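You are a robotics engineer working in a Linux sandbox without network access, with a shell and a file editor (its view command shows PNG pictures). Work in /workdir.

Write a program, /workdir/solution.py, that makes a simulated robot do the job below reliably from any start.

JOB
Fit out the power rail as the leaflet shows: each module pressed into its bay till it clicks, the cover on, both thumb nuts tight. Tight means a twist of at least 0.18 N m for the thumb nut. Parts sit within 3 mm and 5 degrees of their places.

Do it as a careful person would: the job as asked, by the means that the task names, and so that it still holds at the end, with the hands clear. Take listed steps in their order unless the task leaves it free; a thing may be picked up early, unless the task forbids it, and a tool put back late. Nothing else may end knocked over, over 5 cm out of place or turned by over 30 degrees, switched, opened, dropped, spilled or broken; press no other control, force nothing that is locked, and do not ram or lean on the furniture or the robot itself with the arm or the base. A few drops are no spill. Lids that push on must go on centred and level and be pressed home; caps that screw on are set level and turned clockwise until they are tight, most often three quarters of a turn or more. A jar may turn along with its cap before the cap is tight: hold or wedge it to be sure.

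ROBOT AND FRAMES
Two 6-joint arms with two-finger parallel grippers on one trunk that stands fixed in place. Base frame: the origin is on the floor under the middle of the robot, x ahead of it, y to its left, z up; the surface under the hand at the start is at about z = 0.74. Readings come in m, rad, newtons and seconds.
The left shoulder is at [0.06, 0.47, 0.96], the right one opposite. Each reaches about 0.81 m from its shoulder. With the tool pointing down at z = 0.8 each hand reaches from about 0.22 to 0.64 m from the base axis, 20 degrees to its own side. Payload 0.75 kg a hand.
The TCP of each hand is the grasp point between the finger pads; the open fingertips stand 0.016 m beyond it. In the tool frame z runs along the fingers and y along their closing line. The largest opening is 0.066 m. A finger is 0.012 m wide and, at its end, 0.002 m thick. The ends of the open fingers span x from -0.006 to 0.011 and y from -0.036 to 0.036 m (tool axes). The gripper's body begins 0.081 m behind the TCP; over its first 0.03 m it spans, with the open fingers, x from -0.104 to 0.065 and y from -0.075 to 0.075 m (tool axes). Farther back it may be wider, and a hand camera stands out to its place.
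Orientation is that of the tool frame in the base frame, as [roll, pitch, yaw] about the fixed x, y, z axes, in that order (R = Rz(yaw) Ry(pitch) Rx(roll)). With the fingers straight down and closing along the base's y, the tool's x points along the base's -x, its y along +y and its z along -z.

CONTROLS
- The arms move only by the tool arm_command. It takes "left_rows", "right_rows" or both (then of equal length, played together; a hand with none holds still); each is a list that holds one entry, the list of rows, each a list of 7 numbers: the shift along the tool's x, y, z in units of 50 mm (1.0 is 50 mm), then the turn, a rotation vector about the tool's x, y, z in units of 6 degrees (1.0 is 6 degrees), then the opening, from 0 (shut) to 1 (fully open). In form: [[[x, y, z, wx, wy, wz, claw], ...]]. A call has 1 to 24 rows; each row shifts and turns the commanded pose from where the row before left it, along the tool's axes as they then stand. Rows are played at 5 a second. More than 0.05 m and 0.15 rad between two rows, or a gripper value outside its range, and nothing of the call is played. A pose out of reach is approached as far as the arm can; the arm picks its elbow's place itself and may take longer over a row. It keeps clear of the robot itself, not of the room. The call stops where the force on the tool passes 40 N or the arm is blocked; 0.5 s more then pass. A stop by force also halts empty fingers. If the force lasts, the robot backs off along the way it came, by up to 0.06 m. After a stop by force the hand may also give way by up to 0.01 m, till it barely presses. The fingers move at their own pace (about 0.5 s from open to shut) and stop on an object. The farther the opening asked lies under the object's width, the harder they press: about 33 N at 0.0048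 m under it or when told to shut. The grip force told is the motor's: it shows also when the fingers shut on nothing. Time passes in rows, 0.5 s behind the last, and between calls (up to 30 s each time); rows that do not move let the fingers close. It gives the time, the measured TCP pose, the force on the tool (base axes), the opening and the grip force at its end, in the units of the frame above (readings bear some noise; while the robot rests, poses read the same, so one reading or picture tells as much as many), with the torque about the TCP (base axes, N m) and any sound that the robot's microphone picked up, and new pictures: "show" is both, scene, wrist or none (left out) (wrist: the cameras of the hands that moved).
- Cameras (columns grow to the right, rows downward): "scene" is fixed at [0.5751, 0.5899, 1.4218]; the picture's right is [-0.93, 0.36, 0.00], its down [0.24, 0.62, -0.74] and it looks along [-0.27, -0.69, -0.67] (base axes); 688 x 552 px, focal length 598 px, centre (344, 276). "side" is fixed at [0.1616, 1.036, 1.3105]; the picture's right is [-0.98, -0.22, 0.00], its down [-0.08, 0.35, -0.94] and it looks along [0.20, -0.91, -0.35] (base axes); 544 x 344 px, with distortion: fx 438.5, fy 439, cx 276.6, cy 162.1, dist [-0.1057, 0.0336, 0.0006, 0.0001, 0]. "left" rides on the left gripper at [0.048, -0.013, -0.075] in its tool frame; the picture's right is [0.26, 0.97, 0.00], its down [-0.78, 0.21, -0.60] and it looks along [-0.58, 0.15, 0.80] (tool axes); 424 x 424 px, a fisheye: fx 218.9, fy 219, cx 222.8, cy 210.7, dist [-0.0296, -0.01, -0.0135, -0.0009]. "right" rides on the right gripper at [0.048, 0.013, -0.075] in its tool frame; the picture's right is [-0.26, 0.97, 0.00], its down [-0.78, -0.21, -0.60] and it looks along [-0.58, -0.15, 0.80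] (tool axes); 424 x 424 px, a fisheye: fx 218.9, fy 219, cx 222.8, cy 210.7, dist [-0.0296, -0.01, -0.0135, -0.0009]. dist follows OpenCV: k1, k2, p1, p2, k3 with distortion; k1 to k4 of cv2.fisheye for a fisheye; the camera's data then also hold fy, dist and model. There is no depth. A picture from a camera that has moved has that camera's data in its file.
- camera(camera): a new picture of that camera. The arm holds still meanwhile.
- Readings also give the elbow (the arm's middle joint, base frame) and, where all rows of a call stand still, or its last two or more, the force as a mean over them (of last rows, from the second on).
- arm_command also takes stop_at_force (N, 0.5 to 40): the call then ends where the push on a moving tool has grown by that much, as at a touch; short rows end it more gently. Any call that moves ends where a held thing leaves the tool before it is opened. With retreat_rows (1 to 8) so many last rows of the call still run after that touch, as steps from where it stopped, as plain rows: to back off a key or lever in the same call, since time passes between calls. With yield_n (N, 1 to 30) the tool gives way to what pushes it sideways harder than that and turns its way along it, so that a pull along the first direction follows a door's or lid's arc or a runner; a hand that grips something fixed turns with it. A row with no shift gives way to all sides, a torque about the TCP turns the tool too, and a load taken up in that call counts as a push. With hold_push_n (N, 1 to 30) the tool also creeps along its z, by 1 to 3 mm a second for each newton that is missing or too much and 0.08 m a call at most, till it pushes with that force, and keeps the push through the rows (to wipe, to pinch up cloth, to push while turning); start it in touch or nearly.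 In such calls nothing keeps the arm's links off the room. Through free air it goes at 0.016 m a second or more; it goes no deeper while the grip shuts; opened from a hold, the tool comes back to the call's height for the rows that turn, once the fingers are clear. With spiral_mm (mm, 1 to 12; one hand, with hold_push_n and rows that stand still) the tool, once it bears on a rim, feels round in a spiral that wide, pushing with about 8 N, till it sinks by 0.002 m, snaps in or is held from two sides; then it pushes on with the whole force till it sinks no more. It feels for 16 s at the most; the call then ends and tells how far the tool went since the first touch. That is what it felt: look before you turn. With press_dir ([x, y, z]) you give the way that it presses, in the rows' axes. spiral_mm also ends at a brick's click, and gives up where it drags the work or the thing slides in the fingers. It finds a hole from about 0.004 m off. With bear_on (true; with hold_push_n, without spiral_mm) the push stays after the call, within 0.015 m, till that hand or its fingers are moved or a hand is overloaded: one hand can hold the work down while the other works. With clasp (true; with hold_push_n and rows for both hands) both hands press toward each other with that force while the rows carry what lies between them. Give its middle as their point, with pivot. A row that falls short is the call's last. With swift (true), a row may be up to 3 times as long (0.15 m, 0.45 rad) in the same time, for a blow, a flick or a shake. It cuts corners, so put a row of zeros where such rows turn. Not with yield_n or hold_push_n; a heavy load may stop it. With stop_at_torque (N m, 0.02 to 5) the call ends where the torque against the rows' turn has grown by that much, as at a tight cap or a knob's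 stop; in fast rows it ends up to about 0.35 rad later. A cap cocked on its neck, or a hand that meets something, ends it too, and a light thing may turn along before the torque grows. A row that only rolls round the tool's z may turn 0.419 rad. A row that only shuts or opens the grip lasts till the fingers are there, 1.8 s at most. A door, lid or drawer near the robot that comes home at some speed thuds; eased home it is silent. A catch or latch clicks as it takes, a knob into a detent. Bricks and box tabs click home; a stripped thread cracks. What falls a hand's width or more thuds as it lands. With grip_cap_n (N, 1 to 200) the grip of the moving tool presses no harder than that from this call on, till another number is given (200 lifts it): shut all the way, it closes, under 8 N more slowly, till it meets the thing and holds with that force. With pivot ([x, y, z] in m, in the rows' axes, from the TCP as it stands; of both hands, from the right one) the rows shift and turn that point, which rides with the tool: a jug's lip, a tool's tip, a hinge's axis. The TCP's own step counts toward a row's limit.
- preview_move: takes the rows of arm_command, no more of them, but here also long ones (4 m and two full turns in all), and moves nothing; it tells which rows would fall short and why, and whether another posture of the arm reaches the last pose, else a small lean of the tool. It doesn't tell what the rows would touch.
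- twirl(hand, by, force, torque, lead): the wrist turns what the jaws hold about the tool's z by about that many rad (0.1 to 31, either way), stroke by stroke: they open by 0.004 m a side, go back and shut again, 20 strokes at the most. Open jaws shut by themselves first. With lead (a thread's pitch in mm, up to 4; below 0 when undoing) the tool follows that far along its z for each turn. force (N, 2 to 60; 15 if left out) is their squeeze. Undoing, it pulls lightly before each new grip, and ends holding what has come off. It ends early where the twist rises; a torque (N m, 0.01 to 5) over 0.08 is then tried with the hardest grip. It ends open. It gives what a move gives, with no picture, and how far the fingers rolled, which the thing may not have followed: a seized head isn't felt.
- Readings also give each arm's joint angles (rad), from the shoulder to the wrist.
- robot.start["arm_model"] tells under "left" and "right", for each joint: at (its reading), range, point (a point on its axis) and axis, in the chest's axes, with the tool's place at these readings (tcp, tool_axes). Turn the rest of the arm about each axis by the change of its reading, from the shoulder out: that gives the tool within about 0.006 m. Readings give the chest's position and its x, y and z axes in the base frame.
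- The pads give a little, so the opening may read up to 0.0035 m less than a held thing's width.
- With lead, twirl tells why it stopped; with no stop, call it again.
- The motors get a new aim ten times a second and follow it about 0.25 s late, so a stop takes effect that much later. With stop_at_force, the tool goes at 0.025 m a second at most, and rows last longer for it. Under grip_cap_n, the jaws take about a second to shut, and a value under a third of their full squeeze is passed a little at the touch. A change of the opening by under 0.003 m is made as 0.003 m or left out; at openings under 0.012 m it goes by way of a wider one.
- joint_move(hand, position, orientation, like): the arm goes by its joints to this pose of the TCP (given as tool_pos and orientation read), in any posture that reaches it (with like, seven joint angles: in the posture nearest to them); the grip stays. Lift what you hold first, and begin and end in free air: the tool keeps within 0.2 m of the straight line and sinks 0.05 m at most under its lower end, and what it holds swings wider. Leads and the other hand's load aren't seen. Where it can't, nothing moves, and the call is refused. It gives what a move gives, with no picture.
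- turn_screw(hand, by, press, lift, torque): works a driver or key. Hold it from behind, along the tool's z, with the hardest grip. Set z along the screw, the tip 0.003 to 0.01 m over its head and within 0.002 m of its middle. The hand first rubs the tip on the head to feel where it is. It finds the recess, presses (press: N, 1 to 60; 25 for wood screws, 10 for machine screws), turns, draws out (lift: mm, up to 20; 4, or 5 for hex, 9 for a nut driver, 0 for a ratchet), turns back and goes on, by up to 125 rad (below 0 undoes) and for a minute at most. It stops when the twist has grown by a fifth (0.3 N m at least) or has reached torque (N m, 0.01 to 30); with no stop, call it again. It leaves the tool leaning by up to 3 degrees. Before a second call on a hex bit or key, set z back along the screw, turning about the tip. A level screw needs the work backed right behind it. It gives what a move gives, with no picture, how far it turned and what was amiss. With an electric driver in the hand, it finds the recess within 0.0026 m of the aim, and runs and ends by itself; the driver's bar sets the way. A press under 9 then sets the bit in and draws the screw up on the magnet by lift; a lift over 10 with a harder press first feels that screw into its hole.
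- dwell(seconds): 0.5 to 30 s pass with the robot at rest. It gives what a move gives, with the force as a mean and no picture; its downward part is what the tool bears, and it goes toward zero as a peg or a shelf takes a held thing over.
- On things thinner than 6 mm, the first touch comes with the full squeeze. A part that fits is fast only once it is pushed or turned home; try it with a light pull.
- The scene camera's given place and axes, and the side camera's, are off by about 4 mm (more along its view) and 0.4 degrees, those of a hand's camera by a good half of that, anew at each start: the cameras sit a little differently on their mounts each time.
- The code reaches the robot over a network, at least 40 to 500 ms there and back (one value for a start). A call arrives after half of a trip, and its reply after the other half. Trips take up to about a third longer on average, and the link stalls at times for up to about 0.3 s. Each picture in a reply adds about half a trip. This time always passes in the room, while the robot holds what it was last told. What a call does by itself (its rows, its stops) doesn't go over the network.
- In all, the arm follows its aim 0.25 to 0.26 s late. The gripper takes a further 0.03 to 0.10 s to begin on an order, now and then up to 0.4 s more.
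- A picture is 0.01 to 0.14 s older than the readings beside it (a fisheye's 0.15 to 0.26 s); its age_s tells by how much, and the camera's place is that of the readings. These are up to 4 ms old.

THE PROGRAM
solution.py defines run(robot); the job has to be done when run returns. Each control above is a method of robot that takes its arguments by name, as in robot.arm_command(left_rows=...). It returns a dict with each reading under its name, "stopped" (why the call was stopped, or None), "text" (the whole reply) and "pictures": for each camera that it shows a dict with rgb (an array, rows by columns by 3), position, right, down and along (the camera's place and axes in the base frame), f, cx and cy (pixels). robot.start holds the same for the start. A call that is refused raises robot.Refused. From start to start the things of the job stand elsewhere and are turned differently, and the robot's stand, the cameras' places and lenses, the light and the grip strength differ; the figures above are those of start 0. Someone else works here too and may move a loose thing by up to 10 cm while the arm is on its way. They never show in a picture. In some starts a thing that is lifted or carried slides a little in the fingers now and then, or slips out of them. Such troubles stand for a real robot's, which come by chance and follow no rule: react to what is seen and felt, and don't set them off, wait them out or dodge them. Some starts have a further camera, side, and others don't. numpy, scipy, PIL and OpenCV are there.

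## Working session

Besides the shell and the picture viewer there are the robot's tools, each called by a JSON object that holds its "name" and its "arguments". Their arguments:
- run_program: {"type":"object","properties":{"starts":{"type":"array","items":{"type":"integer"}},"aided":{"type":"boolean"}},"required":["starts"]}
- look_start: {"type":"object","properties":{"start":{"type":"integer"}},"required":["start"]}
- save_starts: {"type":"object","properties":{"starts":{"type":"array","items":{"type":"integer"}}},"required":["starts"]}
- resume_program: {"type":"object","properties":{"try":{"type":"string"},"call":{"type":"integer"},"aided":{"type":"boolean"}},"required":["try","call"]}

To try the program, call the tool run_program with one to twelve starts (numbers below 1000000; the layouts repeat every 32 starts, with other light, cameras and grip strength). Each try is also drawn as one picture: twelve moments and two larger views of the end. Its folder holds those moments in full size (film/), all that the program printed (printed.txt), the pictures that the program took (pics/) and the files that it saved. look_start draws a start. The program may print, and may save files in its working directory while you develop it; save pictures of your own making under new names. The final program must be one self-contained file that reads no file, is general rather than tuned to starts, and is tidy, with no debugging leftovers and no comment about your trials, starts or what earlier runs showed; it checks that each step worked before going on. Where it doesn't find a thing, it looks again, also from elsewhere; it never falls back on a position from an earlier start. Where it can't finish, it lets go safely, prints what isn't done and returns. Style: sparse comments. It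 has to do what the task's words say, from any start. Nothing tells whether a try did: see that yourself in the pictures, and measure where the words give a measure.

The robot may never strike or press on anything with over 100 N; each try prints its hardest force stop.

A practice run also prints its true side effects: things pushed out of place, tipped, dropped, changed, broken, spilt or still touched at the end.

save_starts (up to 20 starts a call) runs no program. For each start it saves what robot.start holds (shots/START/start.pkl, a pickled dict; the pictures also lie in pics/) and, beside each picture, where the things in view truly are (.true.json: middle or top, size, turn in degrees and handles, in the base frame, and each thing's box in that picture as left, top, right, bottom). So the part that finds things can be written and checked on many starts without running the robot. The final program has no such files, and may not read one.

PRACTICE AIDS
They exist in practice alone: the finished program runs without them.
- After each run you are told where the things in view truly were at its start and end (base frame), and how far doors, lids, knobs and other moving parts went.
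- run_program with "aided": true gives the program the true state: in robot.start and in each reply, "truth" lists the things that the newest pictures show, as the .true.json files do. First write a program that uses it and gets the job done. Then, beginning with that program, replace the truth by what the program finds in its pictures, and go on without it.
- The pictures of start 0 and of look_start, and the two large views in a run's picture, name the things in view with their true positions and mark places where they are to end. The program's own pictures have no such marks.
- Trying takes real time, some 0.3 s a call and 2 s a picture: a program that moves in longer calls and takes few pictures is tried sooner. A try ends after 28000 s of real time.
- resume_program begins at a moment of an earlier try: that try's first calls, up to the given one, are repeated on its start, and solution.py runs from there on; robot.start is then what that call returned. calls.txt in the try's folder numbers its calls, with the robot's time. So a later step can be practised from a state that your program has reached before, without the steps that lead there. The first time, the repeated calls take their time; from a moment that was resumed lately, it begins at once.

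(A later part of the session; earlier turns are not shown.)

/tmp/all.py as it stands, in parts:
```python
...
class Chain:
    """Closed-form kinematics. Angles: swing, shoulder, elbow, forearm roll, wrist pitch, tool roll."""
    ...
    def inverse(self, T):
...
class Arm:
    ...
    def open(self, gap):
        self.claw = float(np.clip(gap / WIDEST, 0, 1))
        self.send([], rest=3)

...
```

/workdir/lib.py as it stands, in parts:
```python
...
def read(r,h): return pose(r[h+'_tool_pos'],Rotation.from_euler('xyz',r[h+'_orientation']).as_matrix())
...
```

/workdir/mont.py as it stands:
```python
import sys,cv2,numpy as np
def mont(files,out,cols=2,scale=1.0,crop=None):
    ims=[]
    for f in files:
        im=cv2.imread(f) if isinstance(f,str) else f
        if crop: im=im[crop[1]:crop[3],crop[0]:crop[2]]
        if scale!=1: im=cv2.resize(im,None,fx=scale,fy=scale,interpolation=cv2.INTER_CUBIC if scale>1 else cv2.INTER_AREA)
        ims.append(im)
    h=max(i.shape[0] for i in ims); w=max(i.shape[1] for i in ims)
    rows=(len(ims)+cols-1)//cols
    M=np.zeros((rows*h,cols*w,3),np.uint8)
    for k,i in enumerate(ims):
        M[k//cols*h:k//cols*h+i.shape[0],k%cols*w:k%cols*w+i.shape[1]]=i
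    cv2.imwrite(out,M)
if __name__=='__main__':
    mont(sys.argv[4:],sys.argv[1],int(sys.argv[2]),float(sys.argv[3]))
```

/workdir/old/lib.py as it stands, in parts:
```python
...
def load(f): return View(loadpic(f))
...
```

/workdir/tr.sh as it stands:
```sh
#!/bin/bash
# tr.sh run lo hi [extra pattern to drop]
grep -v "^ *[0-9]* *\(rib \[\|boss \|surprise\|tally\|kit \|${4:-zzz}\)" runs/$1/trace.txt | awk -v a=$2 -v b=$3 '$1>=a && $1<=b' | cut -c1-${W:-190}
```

{"name": "run_program", "arguments": {"starts": [65,88,69,35]}}

```text
start 65: the program ran to its end; ended at 254 s after 121 calls; force stops 0; side effects: none; picture: runs/025_start65/film.png
truly, at the start (base frame, m): rail cover middle [0.385, -0.035, 0.766], turned -90.0 degrees; red switch module middle [0.471, -0.288, 0.773], turned -153.0 degrees; white mains module middle [0.418, 0.206, 0.773], turned -3.0 degrees; white mains module middle [0.352, -0.301, 0.773], turned 16.0 degrees; blue charging module middle [0.566, 0.192, 0.769], turned 125.0 degrees; thumb nut middle [0.49, 0.288, 0.748], turned -165.0 degrees; thumb nut middle [0.591, -0.292, 0.748], turned 111.0 degrees; power rail board middle [0.443, -0.035, 0.751], turned -90.0 degrees; power rail middle [0.503, -0.035, 0.781], turned -90.0 degrees; filler cap middle [0.358, -0.442, 0.748], turned 90.0 degrees; gauge cap middle [0.433, -0.442, 0.766], turned 90.0 degrees; purple cutting middle [0.344, -0.522, 0.794], turned 170.0 degrees
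truly, at the end (base frame, m): rail cover middle [0.385, -0.034, 0.766], turned -89.0 degrees; red switch module middle [0.441, -0.271, 0.772], turned 179.0 degrees; white mains module middle [0.418, 0.206, 0.773], turned -4.0 degrees; white mains module middle [0.352, -0.301, 0.773], turned 15.0 degrees; blue charging module middle [0.566, 0.192, 0.769], turned 125.0 degrees; thumb nut middle [0.49, 0.288, 0.748], turned -165.0 degrees; thumb nut middle [0.591, -0.292, 0.748], turned 111.0 degrees; purple cutting middle [0.344, -0.522, 0.794], turned 170.0 degrees; filler cap middle [0.358, -0.442, 0.748], turned 90.0 degrees; green cutting middle [0.41, -0.522, 0.794], turned 90.0 degrees; gauge cap middle [0.433, -0.442, 0.766], turned 90.0 degrees; purple cutting middle [0.476, -0.522, 0.794], turned -110.0 degrees; cutting block middle [0.443, -0.522, 0.75], turned -90.0 degrees; green cutting middle [0.542, -0.522, 0.794], turned -30.0 degrees; plant dome middle [0.533, -0.642, 0.786], turned 90.0 degrees; propagator deck middle [0.338, -0.762, 0.753], turned -90.0 degrees
Trying again, as the red module slipped out.
Trying again, as no hand can take the red module.
Trying again, as no hand can take the red module.
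Trying again, as no hand can take the red module.
Trying again, as no hand can take the red module.
Trying again, as no hand can take the red module.
Trying again, as no hand can take the red module.
Stopped, as no hand can take the red module. Not done: the red module of bay 1, the white module of bay 2, the white module of bay 3, the blue module of bay 4, the cover, the left thumb nut, the right thumb nut.
calls 121 pictures 36 real 292 in calls 231 cpu 54 clock 254.3

start 88: the program ran to its end; ended at 1532 s after 914 calls; force stops 0; side effects: none; picture: runs/025_start88/film.png
truly, at the start (base frame, m): rail cover middle [0.535, -0.085, 0.766], turned -90.0 degrees; red switch module middle [0.552, -0.314, 0.773], turned 154.0 degrees; white mains module middle [0.464, 0.224, 0.767], turned 74.0 degrees; white mains module middle [0.636, -0.386, 0.773], turned 7.0 degrees; blue charging module middle [0.567, 0.191, 0.773], turned -63.0 degrees; thumb nut middle [0.64, 0.091, 0.758], turned -151.0 degrees; thumb nut middle [0.471, -0.379, 0.753], turned -89.0 degrees; power rail board middle [0.593, -0.085, 0.751], turned -90.0 degrees; power rail middle [0.653, -0.085, 0.781], turned -90.0 degrees
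truly, at the end (base frame, m): rail cover middle [0.62, -0.105, 0.8], turned -89.0 degrees; red switch module middle [0.62, -0.028, 0.781], turned -89.0 degrees; white mains module middle [0.622, -0.13, 0.781], turned -89.0 degrees; white mains module middle [0.621, -0.079, 0.781], turned -89.0 degrees; blue charging module middle [0.623, -0.181, 0.781], turned -89.0 degrees; thumb nut middle [0.618, 0.019, 0.812], turned -143.0 degrees; thumb nut middle [0.623, -0.229, 0.812], turned 51.0 degrees; purple cutting middle [0.494, -0.572, 0.794], turned 170.0 degrees; filler cap middle [0.508, -0.492, 0.748], turned 90.0 degrees; green cutting middle [0.56, -0.572, 0.794], turned 90.0 degrees; gauge cap middle [0.583, -0.492, 0.766], turned 90.0 degrees; cutting block middle [0.593, -0.572, 0.75], turned -90.0 degrees; purple cutting middle [0.626, -0.572, 0.794], turned -110.0 degrees
Trying again, as the cover slipped out.
The modules are home, the cover is on and both thumb nuts are tight.
calls 914 pictures 135 real 2174 in calls 2093 cpu 77 clock 1532.4

start 69: the program ran to its end; ended at 1182 s after 729 calls; force stops 0; side effects: none; picture: runs/025_start69/film.png
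truly, at the start (base frame, m): rail cover middle [0.485, -0.085, 0.766], turned -90.0 degrees; red switch module middle [0.449, -0.298, 0.773], turned -94.0 degrees; white mains module middle [0.484, 0.142, 0.773], turned -102.0 degrees; white mains module middle [0.467, -0.37, 0.773], turned 175.0 degrees; blue charging module middle [0.564, 0.218, 0.773], turned 13.0 degrees; thumb nut middle [0.657, 0.16, 0.751], turned 66.0 degrees; thumb nut middle [0.569, -0.385, 0.758], turned 132.0 degrees; teal t-shirt middle [0.549, 0.71, 0.742], its own corners (two of the hem, then the upper outer ends) [[0.289, 0.528, 0.742], [0.289, 0.892, 0.743], [0.676, 0.985, 0.743], [0.676, 0.436, 0.743]], the middle of its top edge [0.773, 0.71, 0.742], 100% lying open; power rail board middle [0.543, -0.085, 0.751], turned -90.0 degrees; power rail middle [0.603, -0.085, 0.781], turned -90.0 degrees
truly, at the end (base frame, m): rail cover middle [0.568, -0.106, 0.8], turned -89.0 degrees; red switch module middle [0.568, -0.029, 0.781], turned -89.0 degrees; white mains module middle [0.569, -0.08, 0.781], turned -89.0 degrees; white mains module middle [0.57, -0.131, 0.781], turned -89.0 degrees; blue charging module middle [0.571, -0.182, 0.781], turned -89.0 degrees; thumb nut middle [0.565, 0.019, 0.812], turned -18.0 degrees; thumb nut middle [0.571, -0.229, 0.812], turned 163.0 degrees; purple cutting middle [0.444, -0.572, 0.794], turned 170.0 degrees; filler cap middle [0.458, -0.492, 0.748], turned 90.0 degrees; gauge cap middle [0.533, -0.492, 0.766], turned 90.0 degrees; green cutting middle [0.51, -0.572, 0.794], turned 90.0 degrees; purple cutting middle [0.576, -0.572, 0.794], turned -110.0 degrees; cutting block middle [0.543, -0.572, 0.75], turned -90.0 degrees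; green cutting middle [0.642, -0.572, 0.794], turned -30.0 degrees; power rail middle [0.568, -0.105, 0.781], turned -89.0 degrees
The modules are home, the cover is on and both thumb nuts are tight.
calls 729 pictures 104 real 1757 in calls 1686 cpu 66 clock 1182.3

start 35: the program ran to its end; ended at 1175 s after 653 calls; force stops 0; side effects: none; picture: runs/025_start35/film.png
truly, at the start (base frame, m): rail cover middle [0.385, -0.035, 0.766], turned -90.0 degrees; red switch module middle [0.485, -0.353, 0.771], turned -116.0 degrees; white mains module middle [0.314, 0.215, 0.768], turned 77.0 degrees; white mains module middle [0.544, -0.225, 0.773], turned -30.0 degrees; blue charging module middle [0.473, 0.183, 0.773], turned 113.0 degrees; thumb nut middle [0.469, 0.268, 0.758], turned -55.0 degrees; thumb nut middle [0.303, -0.328, 0.748], turned 104.0 degrees; power rail board middle [0.443, -0.035, 0.751], turned -90.0 degrees; power rail middle [0.503, -0.035, 0.781], turned -90.0 degrees; gauge cap middle [0.433, -0.442, 0.766], turned 90.0 degrees; filler cap middle [0.358, -0.442, 0.748], turned 90.0 degrees; power rail leaflet middle [0.713, -0.098, 0.873], turned -91.0 degrees; green cutting middle [0.41, -0.522, 0.794], turned 90.0 degrees; purple cutting middle [0.344, -0.522, 0.794], turned 170.0 degrees; purple cutting middle [0.476, -0.522, 0.794], turned -110.0 degrees; cutting block middle [0.443, -0.522, 0.75], turned -90.0 degrees
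truly, at the end (base frame, m): rail cover middle [0.5, -0.034, 0.8], turned -88.0 degrees; red switch module middle [0.498, 0.042, 0.781], turned -88.0 degrees; white mains module middle [0.502, -0.059, 0.781], turned -88.0 degrees; white mains module middle [0.5, -0.008, 0.781], turned -88.0 degrees; blue charging module middle [0.503, -0.11, 0.781], turned -88.0 degrees; thumb nut middle [0.495, 0.09, 0.812], turned -94.0 degrees; thumb nut middle [0.504, -0.158, 0.812], turned 39.0 degrees; purple cutting middle [0.344, -0.522, 0.794], turned 170.0 degrees; filler cap middle [0.358, -0.442, 0.748], turned 90.0 degrees; green cutting middle [0.41, -0.522, 0.794], turned 90.0 degrees; gauge cap middle [0.433, -0.442, 0.766], turned 90.0 degrees; purple cutting middle [0.476, -0.522, 0.794], turned -110.0 degrees; cutting block middle [0.443, -0.522, 0.75], turned -90.0 degrees; green cutting middle [0.542, -0.522, 0.794], turned -30.0 degrees; plant dome middle [0.533, -0.642, 0.786], turned 90.0 degrees; propagator deck middle [0.338, -0.762, 0.753], turned -90.0 degrees
Trying again, as the cover slipped out.
The modules are home, the cover is on and both thumb nuts are tight.
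calls 653 pictures 99 real 1695 in calls 1618 cpu 72 clock 1175.1
```

```bash
cd /workdir && W=170 ./tr.sh 025_start65 26 75; ls runs/025_start35/film | tail -4
```

```text
  26 blue module candidate [569.4 189.9 773.0] 3 0.78 358 1.20 (569.8 189.5 768.3 tilt 11.5 yaw 124.6)
  26 red module candidate [464.1 -281.8 773.0] 3 0.78 440 0.90 (471.2 -289.9 773.6 tilt 0.5 yaw 27.7)
  26 white module candidate [352.1 -305.5 773.0] 3 0.72 372 0.51 (353.1 -304.5 774.3 tilt 0.7 yaw 15.4)
  26 white module candidate [425.5 210.3 773.0] 3 0.80 420 0.53 (420.4 202.3 773.9 tilt 0.1 yaw 176.3)
  26 thumb nut candidate [489.6 278.2 760.0] 3 0.79 251 0.93 (492.4 285.2 748.3 tilt 5.0 yaw -115.5)
  26 thumb nut candidate [489.6 278.2 760.0] 3 0.74 134 0.94 (492.5 284.7 748.1 tilt 6.1 yaw 111.3)
  26 thumb nut candidate [580.1 -290.1 760.0] 3 0.73 264 0.88 (592.2 -294.5 745.7 tilt 8.5 yaw 160.9)
  26 CHECKPOINT survey
  29 sight red module 0.83 122 contrast 1.12 (471.4 -291.0 772.3 tilt 0.1 yaw -152.9) moved [0.24 -1.18 -1.29]
  29 plan red module right 0.72 lean 50.00 closing [-1.00 0.00 0.00] rests 668
  32 sight red module 0.85 113 contrast 1.09 (471.0 -291.5 773.6 tilt 0.2 yaw -153.0) moved [-0.40 -0.41 1.24]
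  36 at grasp [0.73 -0.09 -1.17 0.06 -0.05 0.14] [4.20 3.30 -3.50]
  37 gap 43.90 [0.23 0.22 -1.06 -0.04 -0.10 0.25] [4.00 3.27 -0.41]
  39 grip 0.61 0.76 69 [1.03 0.03 -0.78 -0.11 0.90 0.10] [0.63 -0.05 -0.36 0.03 1.50 -0.14] gap 43.90
  39 next 0.48 3.24
  40   STOP stopped in row 7 (right hand): the held thing left the tool; the commanded pose is now the measured one
  40 TROUBLE the red module slipped out
  44 rail from afar 0.83 550 [1.45 0.40 0.06 0.19 -0.20 0.05]
  46 sight red module 0.50 80 contrast -0.07 (490.9 -212.4 783.2 tilt 141.1 yaw -87.6) moved [-3.60 10.6 9.42]
  46 SEEK red module
  48 red module candidate [543.8 -390.0 773.0] 1 0.80 80 1.04 (549.1 -395.2 757.7 tilt 178.8 yaw -48.4)
  50 sight red module 0.87 62 contrast 0.95 (546.2 -392.5 761.9 tilt 179.3 yaw 131.6) moved [-2.89 2.64 4.19]
  50 plan red module left inf lean 170.00 closing [-1.00 0.00 0.00] rests 1751
  50 TROUBLE no hand can take the red module
  55 rail from afar 0.83 550 [0.38 -0.24 0.15 0.15 -0.06 -0.05]
  57 sight red module 0.89 62 contrast 0.94 (546.3 -392.6 762.2 tilt 179.2 yaw 131.6) moved [0.05 -0.03 0.34]
  57 plan red module left inf lean 170.00 closing [-1.00 0.00 0.00] rests 1751
  57 TROUBLE no hand can take the red module
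  62 rail from afar 0.86 550 [-0.41 -0.02 -0.03 0.22 -0.07 0.08]
  64 sight red module 0.82 71 contrast 1.07 (546.5 -392.5 761.4 tilt 179.2 yaw 131.2) moved [0.22 0.04 -0.84]
  64 plan red module left inf lean 170.00 closing [-1.00 0.00 0.00] rests 1751
  64 TROUBLE no hand can take the red module
  69 rail from afar 0.87 549 [-0.12 0.10 -0.27 0.15 -0.16 0.03]
  71 sight red module 0.82 82 contrast 0.82 (546.1 -392.9 762.4 tilt 178.3 yaw -48.7) moved [-0.40 -0.36 1.03]
  71 plan red module left inf lean 170.00 closing [-1.00 0.00 0.00] rests 1751
  71 TROUBLE no hand can take the red module
08_732s.png
09_904s.png
10_1057s.png
11_1175s.png
```

View /workdir/runs/025_start35/film.png

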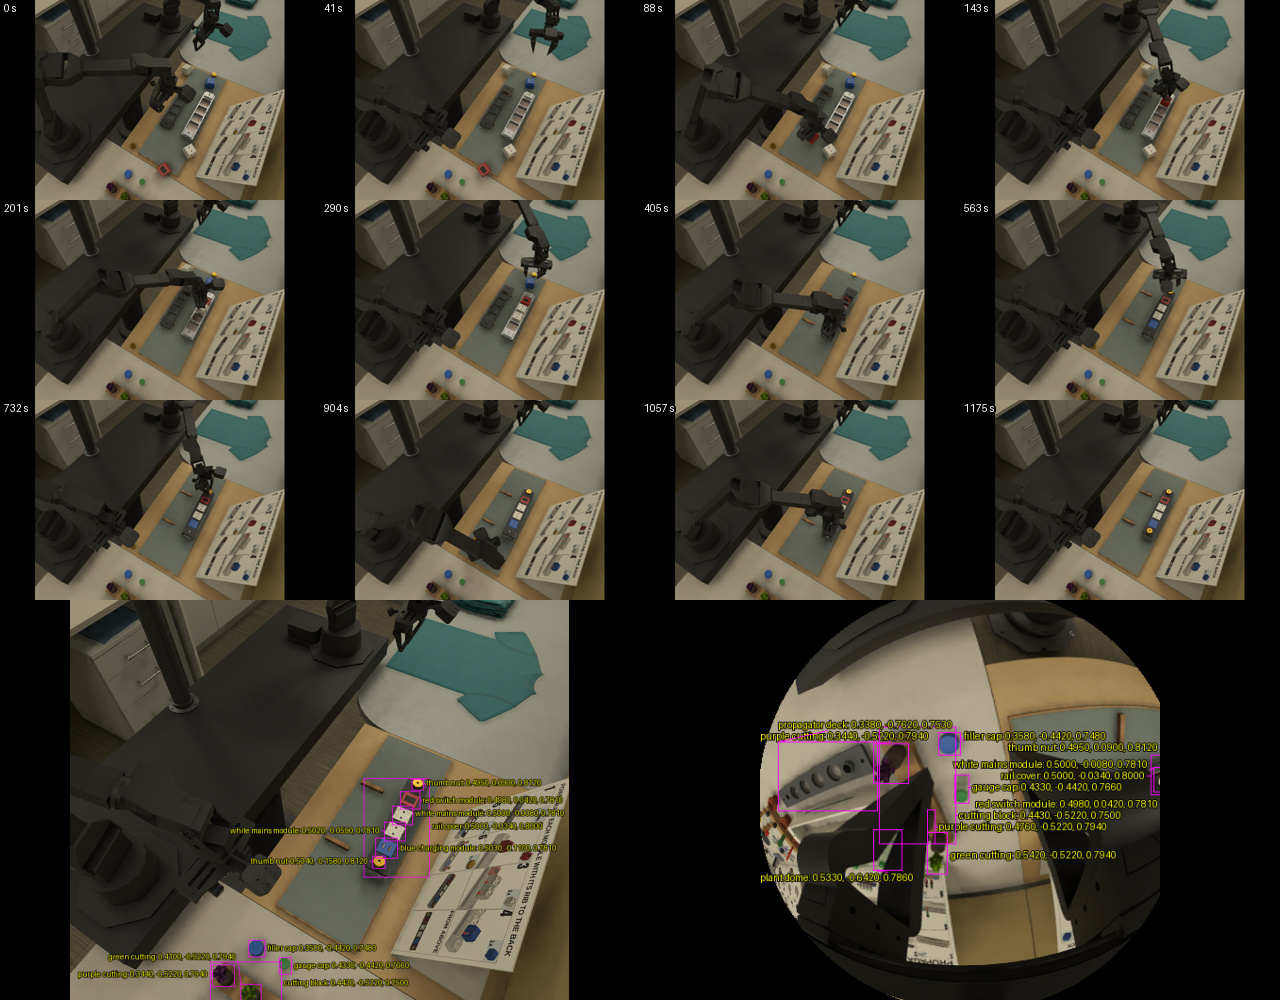

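```bash
cd /workdir && python3 kv.py 025_start65 39 57 1.2 && python3 - <<'E'
from kv import *
log=pickle.load(open('runs/025_start65/log.pkl','rb'))
ims=[cv2.imread('v/a.png')]
im=[cv2.imdecode(list(log[i][2]['pictures'].values())[0]['rgb'],1)[:,:,::-1] for i in (44,48,50)]
mont([cv2.resize(np.ascontiguousarray(i),None,fx=1.2,fy=1.2) for i in im],'v/b.png',3)
E
```

```text
(no output)
```

View /workdir/v/a.png

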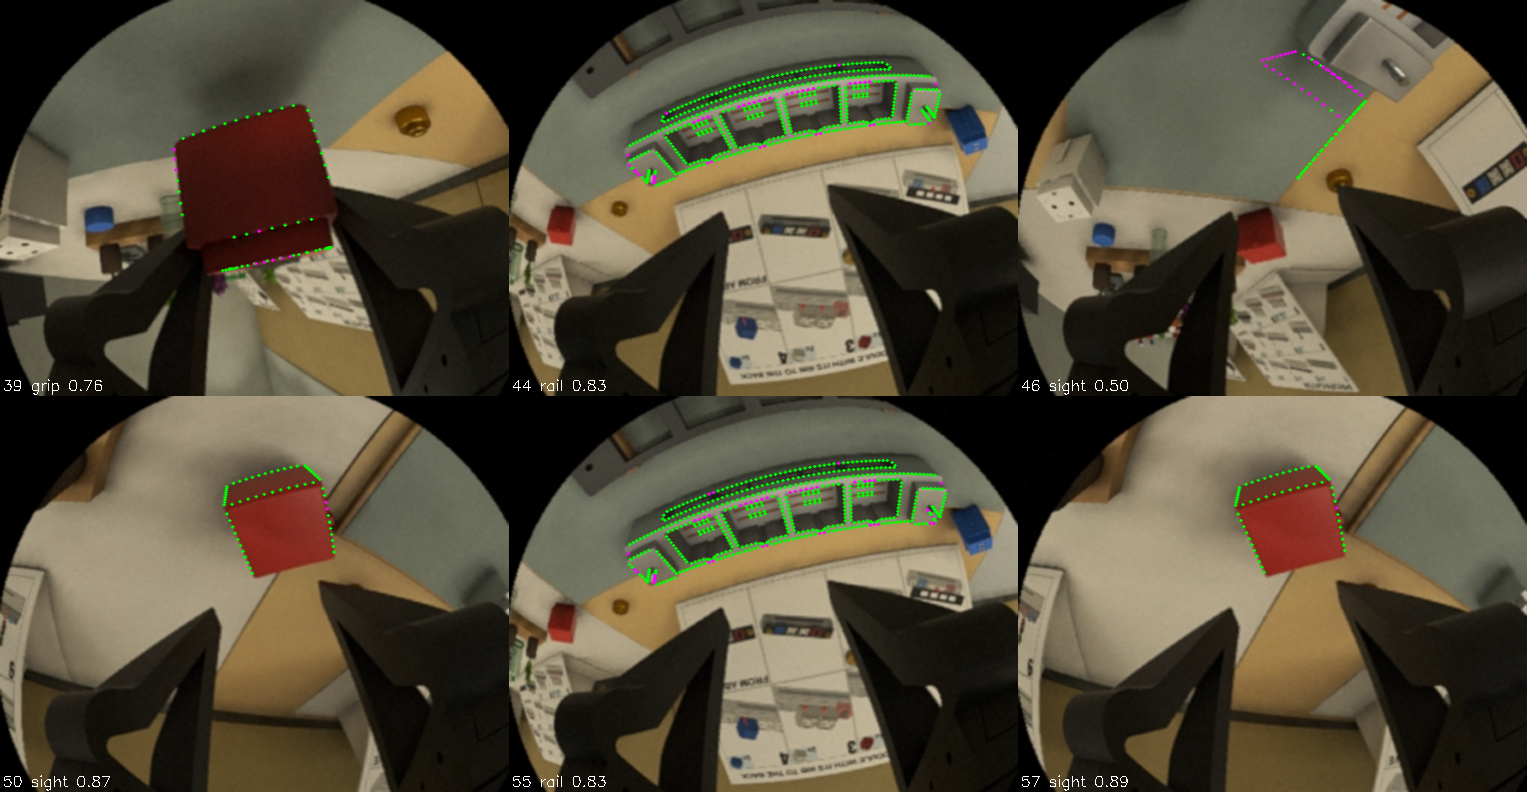

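View /workdir/v/b.png

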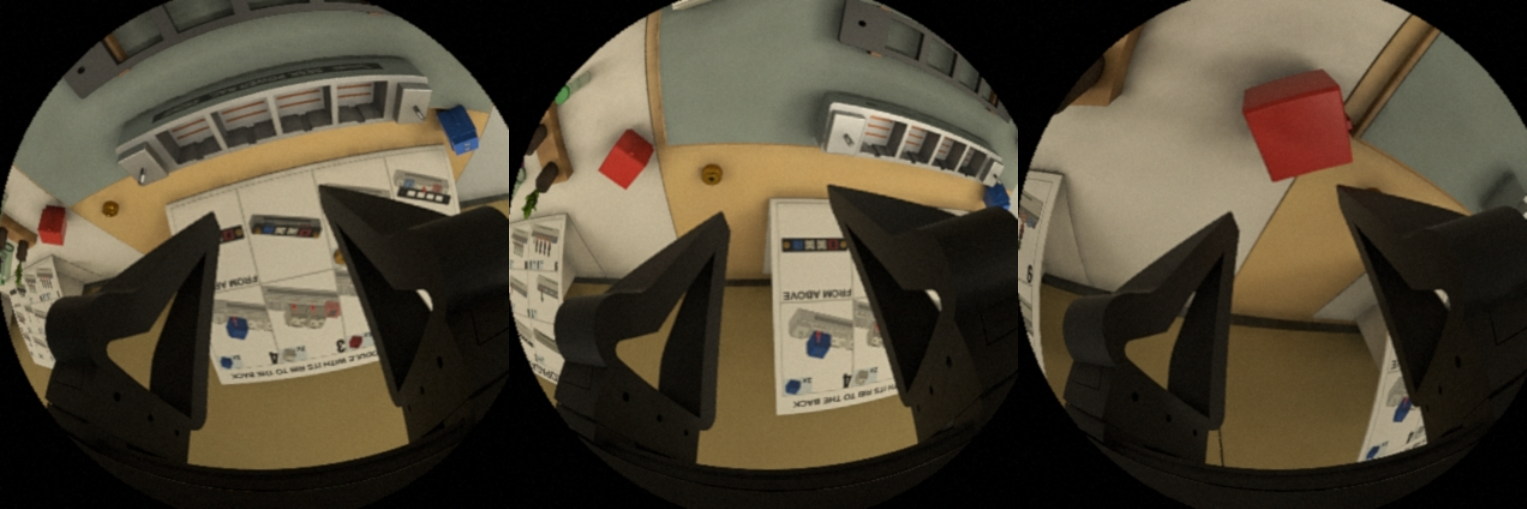

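```bash
cd /workdir && W=170 ./tr.sh 025_start65 72 125 "rail from"; grep -n "40 \|^39\|^40" runs/025_start65/calls.txt | head -3 | cut -c1-300
```

```text
  79 sight red module 0.83 71 contrast 0.80 (546.5 -392.5 761.5 tilt 179.4 yaw -137.9) moved [0.46 0.37 -0.96]
  79 plan red module left inf lean 170.00 closing [-1.00 0.00 0.00] rests 1751
  79 TROUBLE no hand can take the red module
  87 sight red module 0.78 80 contrast 0.85 (545.5 -393.7 761.4 tilt 179.7 yaw 41.7) moved [-1.04 -1.14 -0.08]
  87 plan red module left inf lean 170.00 closing [-1.00 0.00 0.00] rests 1751
  87 TROUBLE no hand can take the red module
  94 sight red module 0.87 73 contrast 1.00 (546.2 -393.7 761.8 tilt 179.7 yaw 41.5) moved [0.69 -0.06 0.46]
  94 plan red module right 10.47 lean 140.00 closing [-1.00 0.00 0.00] rests 1751
  97 sight red module 0.87 62 contrast 1.00 (545.9 -393.5 762.5 tilt 179.7 yaw -138.4) moved [-0.34 0.24 0.65]
  99 at grasp [-0.32 0.34 0.87 0.13 0.05 0.02] [-5.20 -2.00 2.00]
 100 gap 43.90 [1.39 1.03 0.67 0.21 -0.40 0.12] [-3.90 -2.10 2.07]
 102 grip 0.64 0.71 34 [-1.08 -0.07 0.01 0.08 -0.16 -0.08] [0.69 -0.14 -3.14 -0.01 0.71 -0.12] gap 43.90
 102 next inf 8.48
 105 put down (303.3 -217.3 762.2 tilt 90.2 yaw 119.8) [37.7 -7.38 64.5 11.3 2.92 -18.1] [1.80 2.50 -5.40]
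 107   TEXT heard: thud
 108 plan red module right 3.73 lean 50.00 closing [-1.00 0.00 0.00] rests 668
 112 sight red module 0.51 77 contrast -0.48 (295.5 -203.3 784.4 tilt 88.4 yaw 137.8) moved [-7.77 14.1 22.2]
 112 SEEK red module
 115 red module candidate [372.3 -213.5 773.0] 1 0.60 85 1.10 (387.4 -214.0 761.9 tilt 169.7 yaw 86.2)
 117 sight red module 0.67 83 contrast 1.12 (387.6 -213.6 771.5 tilt 90.6 yaw -18.6) moved [0.23 0.40 9.66]
 117 plan red module left inf lean 170.00 closing [-1.00 0.00 0.00] rests 668
 117 TROUBLE no hand can take the red module
39:39 79.3 s camera
40:40 82.1 s arm_command
```

```bash
cd /workdir && cat js.py; python3 - <<'E'
from lib import *
log=pickle.load(open('runs/025_start65/log.pkl','rb'))
ch=Chain(log[0][2],'right'); print(ch.limits)
for i in range(101,108):
    n,kw,r=log[i]
    if n=='camera': continue
    print(i,len(kw['right_rows'][0]),r['right_tool_pos'],r['right_orientation'],r['right_joint angles'],ch.inverse(read(r,'right')))
    print('   ',[l[:250] for l in r['text'].split('\n') if not l.startswith(('left','right','clock','chest'))])
E
```

```text
from lib import *
run,side,lo,hi=sys.argv[1],sys.argv[2],int(sys.argv[3]),int(sys.argv[4])
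log=pickle.load(open(f'runs/{run}/log.pkl','rb')); ch=Chain(log[0][2],side); cmd=read(log[0][2],side)
t0=0
for i,(n,kw,r) in enumerate(log):
    if side+'_rows' in kw:
        st=[]
        for row in kw[side+'_rows'][0]:
            cmd=cmd@pose(np.array(row[:3])*.05,rot(np.array(row[3:6])*6*DEG)); st.append(norm(ch.wrist(cmd)))
        T=read(r,side); q,c=ch.inverse(T)*1e3,ch.inverse(cmd)*1e3
        f=lambda v:' '.join(f'{x:5.0f}' for x in v)
        if lo<=i<=hi: print(f'{i:3d} {len(st):2d} t {r["clock"]-t0:4.1f} st {st[0]:.3f} {max(st):.3f} {st[-1]:.3f} got {norm(ch.wrist(T)):.3f} q',f(q),'| err',f(q-c),'| xyz',f(offset(T,cmd)*U), 'STOP' if r['stopped'] else '')
        if r['stopped']: cmd=T
    t0=r.get('clock',t0)
[[-3.05 -1.82  0.03 -3.05 -1.83 -3.05]
 [ 3.05  1.22  3.11  3.05  2.2   3.05]]
101 4 [0.5435, -0.3869, 0.7896] [3.124, 0.7, 2.294] [0.421, 0.653, 0.0, 1.74, -1.026, 0.792, 2.03] [ 0.42  0.65  1.74 -1.03  0.79  2.03]
    []
103 24 [0.455, -0.2784, 0.8412] [-2.201, -0.146, -1.613] [0.744, 0.38, 0.0, 2.231, -1.794, 0.705, 0.737] [ 0.74  0.38  2.23 -1.8   0.71  0.74]
    []
104 22 [0.3404, -0.2228, 0.8267] [-2.817, -0.845, -0.047] [0.951, 0.257, 0.0, 2.545, -2.335, 0.625, -0.04] [ 0.95  0.26  2.54 -2.34  0.63 -0.04]
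    []
105 21 [0.3402, -0.2228, 0.8267] [-2.817, -0.845, -0.047] [0.951, 0.255, 0.0, 2.546, -2.335, 0.625, -0.04] [ 0.95  0.26  2.55 -2.33  0.63 -0.04]
    []
106 3 [0.369, -0.2556, 0.8841] [-2.58, -0.725, -0.531] [0.846, 0.033, 0.0, 2.506, -1.913, 0.497, -0.222] [ 0.85  0.03  2.51 -1.91  0.5  -0.22]
    []
107 3 [0.3694, -0.2564, 0.8841] [-2.583, -0.721, -0.538] [0.846, 0.033, 0.0, 2.503, -1.894, 0.497, -0.234] [ 0.85  0.03  2.5  -1.89  0.5  -0.23]
    ['heard: thud']
```

```bash
cd /workdir && for s in 88 69 35; do echo == $s; W=160 ./tr.sh 025_start$s 27 1000 "   step\|   level\|   end\|push\|   at \|   stroke\|nut 0\|at grasp\|gap \|   start\|next \|grip 0.[6-9]\|rail 0.[6-9]\|   cover\|   corners\|   feel\|sight [a-z ]*0.[7-9]\|fingertips\|rail from afar 0.[7-9]\|   idle\|CHECK\|TEXT heard: snap\|twists .*2[45].[0-9]*$\|heights" | sed 's/closing.*//'; done
```

```text
== 88
  33    moved [-32.2 -1.36 -0.53 0.36 0.04 2.34] [11.9 -2.50 -0.50]
  34    moved [-32.9 -2.34 0.06 0.92 0.35 3.36] [-5.10 18.5 4.60]
  35    moved [-38.7 -11.8 -0.45 0.79 0.23 3.46] [-2.90 14.2 3.00]
  41 walk right 0.26 20.00 25.00 [-19.4 -9.52 0.00]
  49    moved [-21.0 -5.66 -1.66 0.21 0.45 0.01] [12.3 7.80 -1.70]
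  50    moved [-21.3 -5.76 -1.66 0.28 0.41 0.26] [9.90 7.80 -0.20]
  51    moved [-21.6 -6.26 -1.57 0.26 0.47 0.55] [10.2 8.90 -0.30]
  59 plan thumb nut left 1.08 lean 37.50 
  59 plan thumb nut left 0.88 lean 37.50 
  62 plan red module right 3.55 lean 0.00 
  73 put down (530.8 -305.4 771.9 tilt 0.2 yaw -105.2) [0.16 0.40 1.94 0.10 -0.05 0.06] [-1.60 -1.50 5.20]
  76 plan red module right 0.55 lean 60.00 
  87 grip 0.51 0.69 57 [4.07 0.20 5.07 0.04 -0.90 -0.03] [-1.87 0.01 0.11 -0.03 -4.01 0.12] gap 44.00
  98 in bay 0.79 106 [-0.02 0.12 16.8 -2.05 -0.83 -0.07]
 111 plan white module right 3.24 lean 10.00 
 124 put down (530.8 -305.4 771.8 tilt 0.2 yaw -135.2) [-0.11 0.43 1.88 0.15 -0.15 0.20] [-5.40 -2.10 4.90]
 127 plan white module right 0.23 lean 60.00 
 151 in bay 0.74 103 [0.25 -0.14 17.3 1.77 -0.54 0.29]
 162 plan white module left 4.17 lean 10.00 
 175 put down (455.9 54.9 761.8 tilt 0.2 yaw -75.2) [0.92 -0.12 1.41 0.04 -0.30 -0.01] [-0.90 -0.10 9.70]
 178 plan white module right 0.36 lean 60.00 
 192 grip 0.59 0.68 41 [0.10 0.11 -0.13 0.01 0.17 -0.07] [-1.77 0.23 2.22 0.09 -0.16 -0.06] gap 44.00
 203 in bay 0.77 103 [0.52 -0.21 18.0 2.13 0.65 -0.16]
 216 plan blue module left 4.18 lean 20.00 
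 228 put down (455.8 14.9 761.8 tilt 0.2 yaw -75.2) [2.65 -0.80 2.15 -0.26 -0.71 0.00] [-4.40 5.00 4.30]
 231 plan blue module right 0.35 lean 60.00 
 255 in bay 0.77 101 [0.33 0.24 16.8 0.78 2.16 -0.23]
 269 cover plan right 1.37 20.00
 277   STOP stopped in row 4 (right hand): the held thing left the tool; the commanded pose is now the measured one
 277 TROUBLE the cover slipped out
 284 cover plan right 1.33 20.00
 307 cover seat 0.74 270 [0.09 0.15 0.09 0.09 0.09 0.86]
 309 plan thumb nut left 0.52 lean 45.00 
 317 first arc -290.00 45.00 lean 45.05
 327    on stud True [0.27 1.93 -3.80] 0.46
 331 arc left -290.00 45.00 lean 45.00
 695 plan thumb nut right 0.31 lean 30.00 
 699 sight thumb nut 0.69 81 contrast 1.01 (473.9 -380.0 753.1 tilt 92.1 yaw 112.8) moved [-0.17 -0.72 2.29]
 705 grip 0.57 0.60 46 [-0.77 -0.13 1.73 -0.03 -0.11 -0.02] [-0.26 -0.08 0.20 0.01 -0.62 0.01] gap 24.60
 705 first arc -15.00 50.00 lean 30.28
 717    on stud True [0.39 -0.89 -5.24] 0.16
 721 arc right -190.00 125.00 lean 37.50
== 69
  34    moved [-21.0 -1.01 -1.06 0.68 0.15 2.00] [13.4 -0.60 0.70]
  35    moved [-36.9 -17.3 0.25 0.92 0.55 1.39] [-4.60 9.70 -2.60]
  41 walk right 0.22 -10.00 15.00 [-29.2 -6.32 0.00]
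  49    moved [-29.4 -6.46 -1.67 -0.26 0.16 -0.31] [8.80 5.10 -1.00]
  56 plan red module right 0.42 lean 50.00 
  78 in bay 0.73 100 [-0.19 -0.07 17.0 2.43 -0.96 -0.14]
  91 plan white module left 3.90 lean 0.00 
 102 put down (472.7 136.9 771.9 tilt 0.3 yaw -119.7) [0.91 -0.84 1.13 -0.22 -0.13 0.28] [1.40 0.30 8.20]
 105 plan white module right 0.90 lean 50.00 
 127 in bay 0.71 104 [0.31 -0.07 17.8 -0.72 0.21 0.13]
 138 plan white module right 0.18 lean 50.00 
 161 in bay 0.59 105 [0.16 -0.39 17.4 2.07 -0.35 0.04]
 172 plan blue module left 3.78 lean 0.00 
 184 put down (472.7 136.9 771.9 tilt 0.3 yaw -119.7) [0.68 -0.89 0.93 -0.16 -0.38 -0.13] [0.60 -0.30 6.20]
 187 plan blue module right 0.78 lean 50.00 
 213 in bay 0.76 102 [0.31 0.31 17.8 -0.68 1.39 -0.04]
 226 cover plan right 1.13 5.00
 237 grip 0.58 0.58 119 [-0.01 0.07 -0.13 0.01 -0.16 -0.01] [-0.07 -0.07 -0.73 -0.36 -0.68 -0.03] gap 44.50
 249 cover seat 0.71 295 [0.47 -1.54 0.95 0.46 -0.39 0.91]
 251 plan thumb nut left 3.96 lean 67.50 
 254 sight thumb nut 0.64 89 contrast 1.02 (655.8 161.7 748.8 tilt 36.6 yaw -18.4) moved [0.84 1.22 1.11]
 262 put down (573.6 -22.5 814.9 tilt 0.3 yaw -69.7) [0.41 -0.45 1.19 -0.05 -0.39 0.05] [-7.40 5.00 4.10]
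 265 plan thumb nut right 0.20 lean 45.00 
 274 first arc -195.00 65.00 lean 45.14
 284    on stud True [-1.43 1.16 -4.20] 0.43
 288 arc left -275.00 80.00 lean 37.50
 565 plan thumb nut right 0.01 lean 7.50 
 568 sight thumb nut 0.68 81 contrast 0.94 (566.8 -383.8 759.5 tilt 3.0 yaw 123.7) moved [-2.33 0.41 1.76]
 575 first arc -75.00 105.00 lean 7.18
 583    on stud True [0.91 0.33 -2.79] 0.20
 587 arc right -165.00 165.00 lean 22.50
== 35
  29 plan red module right 3.28 lean 0.00 
  40 grip 0.41 0.79 94 [-0.96 0.30 -0.25 -0.01 0.78 -0.03] [2.72 -0.38 -0.55 0.28 3.39 -0.24] gap 43.90
  43 put down (442.5 -220.1 771.1 tilt 0.5 yaw 164.9) [1.21 0.67 1.82 0.03 -0.27 0.02] [-1.70 -0.40 9.90]
  46 plan red module right 0.23 lean 50.00 
  59 grip 0.56 0.78 67 [1.04 -0.41 3.35 0.15 0.20 -0.37] [-3.91 0.14 1.61 -0.17 -11.7 -0.00] gap 43.90
  72 in bay 0.78 109 [0.19 0.48 15.9 -0.91 1.10 -0.29]
  85 plan white module right 0.23 lean 60.00 
 109 in bay 0.76 104 [0.25 -0.31 18.7 0.74 1.70 -0.24]
 120 plan white module left 1.01 lean 50.00 
 143 in bay 0.76 101 [0.18 0.17 17.4 0.60 -0.14 -0.09]
 156 plan blue module left 3.30 lean 0.00 
 169 put down (377.1 140.0 771.1 tilt 0.5 yaw -90.1) [2.54 1.58 11.7 -0.06 -0.66 0.07] [-7.90 10.4 23.7]
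 172 plan blue module right 0.30 lean 40.00 
 198 in bay 0.80 104 [0.54 -0.06 17.6 -0.64 2.23 -0.36]
 209 cover plan right 1.01 0.00
 233   STOP stopped in row 5 (right hand): the held thing left the tool; the commanded pose is now the measured one
 233 TROUBLE the cover slipped out
 241 sight cover 0.44 284 contrast 1.00 (503.2 -160.4 807.9 tilt 0.5 yaw 89.4) moved [-0.87 -1.57 -1.37]
 241 cover plan right 1.02 0.00
 244 sight cover 0.39 281 contrast 1.00 (505.6 -160.1 803.3 tilt 0.7 yaw 89.9) moved [2.47 0.32 -4.59]
 244 SEEK cover
 247 cover candidate [441.8 -40.1 754.0] 1 0.54 239 1.00 (571.7 156.7 741.3 tilt 11.6 yaw -93.2)
 250 sight cover 0.39 205 contrast 1.00 (568.1 156.0 742.6 tilt 10.9 yaw -91.5) moved [-3.55 -0.70 1.35]
 253 cover candidate [441.8 -40.1 754.0] 2 0.71 541 1.00 (568.3 106.9 748.2 tilt 12.9 yaw -90.8)
 256 cover plan right 1.98 25.00
 279 cover seat 0.70 264 [0.36 0.26 -0.91 0.34 0.03 1.95]
 281 plan thumb nut left 0.01 lean 7.50 
 289 first arc -55.00 70.00 lean 7.65
 302    on stud False [0.18 -0.05 -4.62] 0.13
 306 arc left -235.00 155.00 lean 30.00
 496 sight thumb nut 0.67 108 contrast 0.64 (300.8 -331.2 741.0 tilt 177.9 yaw 162.3) moved [-0.84 1.16 -4.56]
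 496 plan thumb nut right 4.19 lean 150.00 
 499 sight thumb nut 0.68 102 contrast 0.77 (299.7 -332.5 744.4 tilt 178.7 yaw -153.7) moved [-1.14 -1.28 3.42]
 504 grip 0.56 0.63 64 [0.22 0.19 -2.06 -0.00 -0.05 -0.00] [0.50 0.08 -0.88 -0.02 -1.91 -0.01] gap 24.50
 507 put down (376.5 -260.0 761.8 tilt 90.4 yaw 177.4) [0.10 -1.68 0.48 -0.39 0.09 -0.11] [-6.90 -6.40 11.9]
 510 plan thumb nut right 0.11 lean 37.50 
 522 first arc -75.00 80.00 lean 37.58
 534    on stud True [0.53 -0.52 -3.51] 0.42
 538 arc right -80.00 165.00 lean 0.00
```

```bash
cd /workdir && W=170 ./tr.sh 025_start35 156 178; W=170 ./tr.sh 025_start35 215 240;  python3 kv.py 025_start35 160 256 1 >/dev/null; python3 - <<'E'
from kv import *
log=pickle.load(open('runs/025_start35/log.pkl','rb'))
ii=[i for i in range(160,257) if log[i][0]=='camera' and (i<177 or i>220)]
print(ii)
ims=[]
for i in ii:
    im=np.ascontiguousarray(cv2.imdecode(list(log[i][2]['pictures'].values())[0]['rgb'],1)[:330,:,::-1]); cv2.putText(im,str(i),(2,320),0,.6,(255,255,255),1); ims.append(im)
mont(ims[:12],'v/b.png',4)
E
```

```text
 156 sight blue module 0.81 116 contrast 1.07 (474.7 178.7 772.1 tilt 0.2 yaw 112.3) moved [1.52 1.02 -0.49]
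 156 plan blue module left 3.30 lean 0.00 closing [0.00 1.00 0.00] rests 788
 159 sight blue module 0.80 116 contrast 0.95 (474.3 178.7 772.3 tilt 0.4 yaw 112.4) moved [-0.36 -0.05 0.24]
 163 at grasp [1.44 -0.52 1.43 -0.45 -0.35 -0.33] [2.60 -2.20 -3.20]
 164 gap 43.90 [2.11 0.46 2.31 -0.36 -0.31 -0.35] [-0.41 0.23 -0.71]
 166 grip 0.81 0.81 90 [-1.03 0.20 -1.31 -0.29 0.02 -0.21] [0.00 -0.01 -0.03 0.01 -0.01 -0.00] gap 43.90
 166 next inf 3.30
 169 put down (377.1 140.0 771.1 tilt 0.5 yaw -90.1) [2.54 1.58 11.7 -0.06 -0.66 0.07] [-7.90 10.4 23.7]
 172 plan blue module right 0.30 lean 40.00 closing [0.00 1.00 0.00] rests 788
 176 sight blue module 0.82 127 contrast 0.80 (382.2 142.9 774.4 tilt 0.7 yaw -90.3) moved [5.14 2.92 3.33]
 218 at grasp [1.68 0.59 1.18 0.12 -0.03 -0.18] [-1.20 -0.90 -2.40]
 219 gap 44.30 [2.21 0.70 1.61 -0.00 -0.20 -0.17] [-0.30 -0.66 -0.41]
 221 grip 0.81 0.81 251 [-0.08 -0.11 -0.36 0.02 1.20 -0.26] [0.02 0.03 -0.05 -0.02 0.14 -0.01] gap 44.30
 223 grip 0.75 0.75 251 [-0.09 0.04 -0.01 -0.00 0.30 -0.00] [0.00 -0.01 -0.00 -0.01 0.01 -0.01] gap 44.30
 223 rail 0.76 335 [0.78 -0.11 0.44 0.19 0.12 -0.15]
 226    start [-1.08 -0.64 66.9 -1.21 -0.21 74.9] [8.70 6.70 -1.90]
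 227    cover [-0.17 -2.53 62.7 -0.33 -2.37 71.5] [0.80 0.20 12.1]
 228    cover [0.05 -2.83 61.9 -0.10 -2.52 70.7] [5.10 2.00 8.20]
 229    cover [0.22 -3.01 61.8 0.02 -3.31 71.6] [6.50 1.70 13.0]
 232 grip 0.70 0.71 254 [-0.13 0.14 0.44 -0.55 -3.33 0.18] [-0.09 -0.09 0.12 0.04 -0.48 0.04] gap 44.30
 232 rail 0.79 293 [-0.26 -0.23 0.40 0.07 -0.04 -0.02]
 233   STOP stopped in row 5 (right hand): the held thing left the tool; the commanded pose is now the measured one
 233 TROUBLE the cover slipped out
 239 rail from afar 0.85 460 [0.12 0.56 -0.08 0.13 -0.77 0.02]
[166, 176, 221, 223, 232, 239, 241, 244, 247, 250, 253, 256]
```

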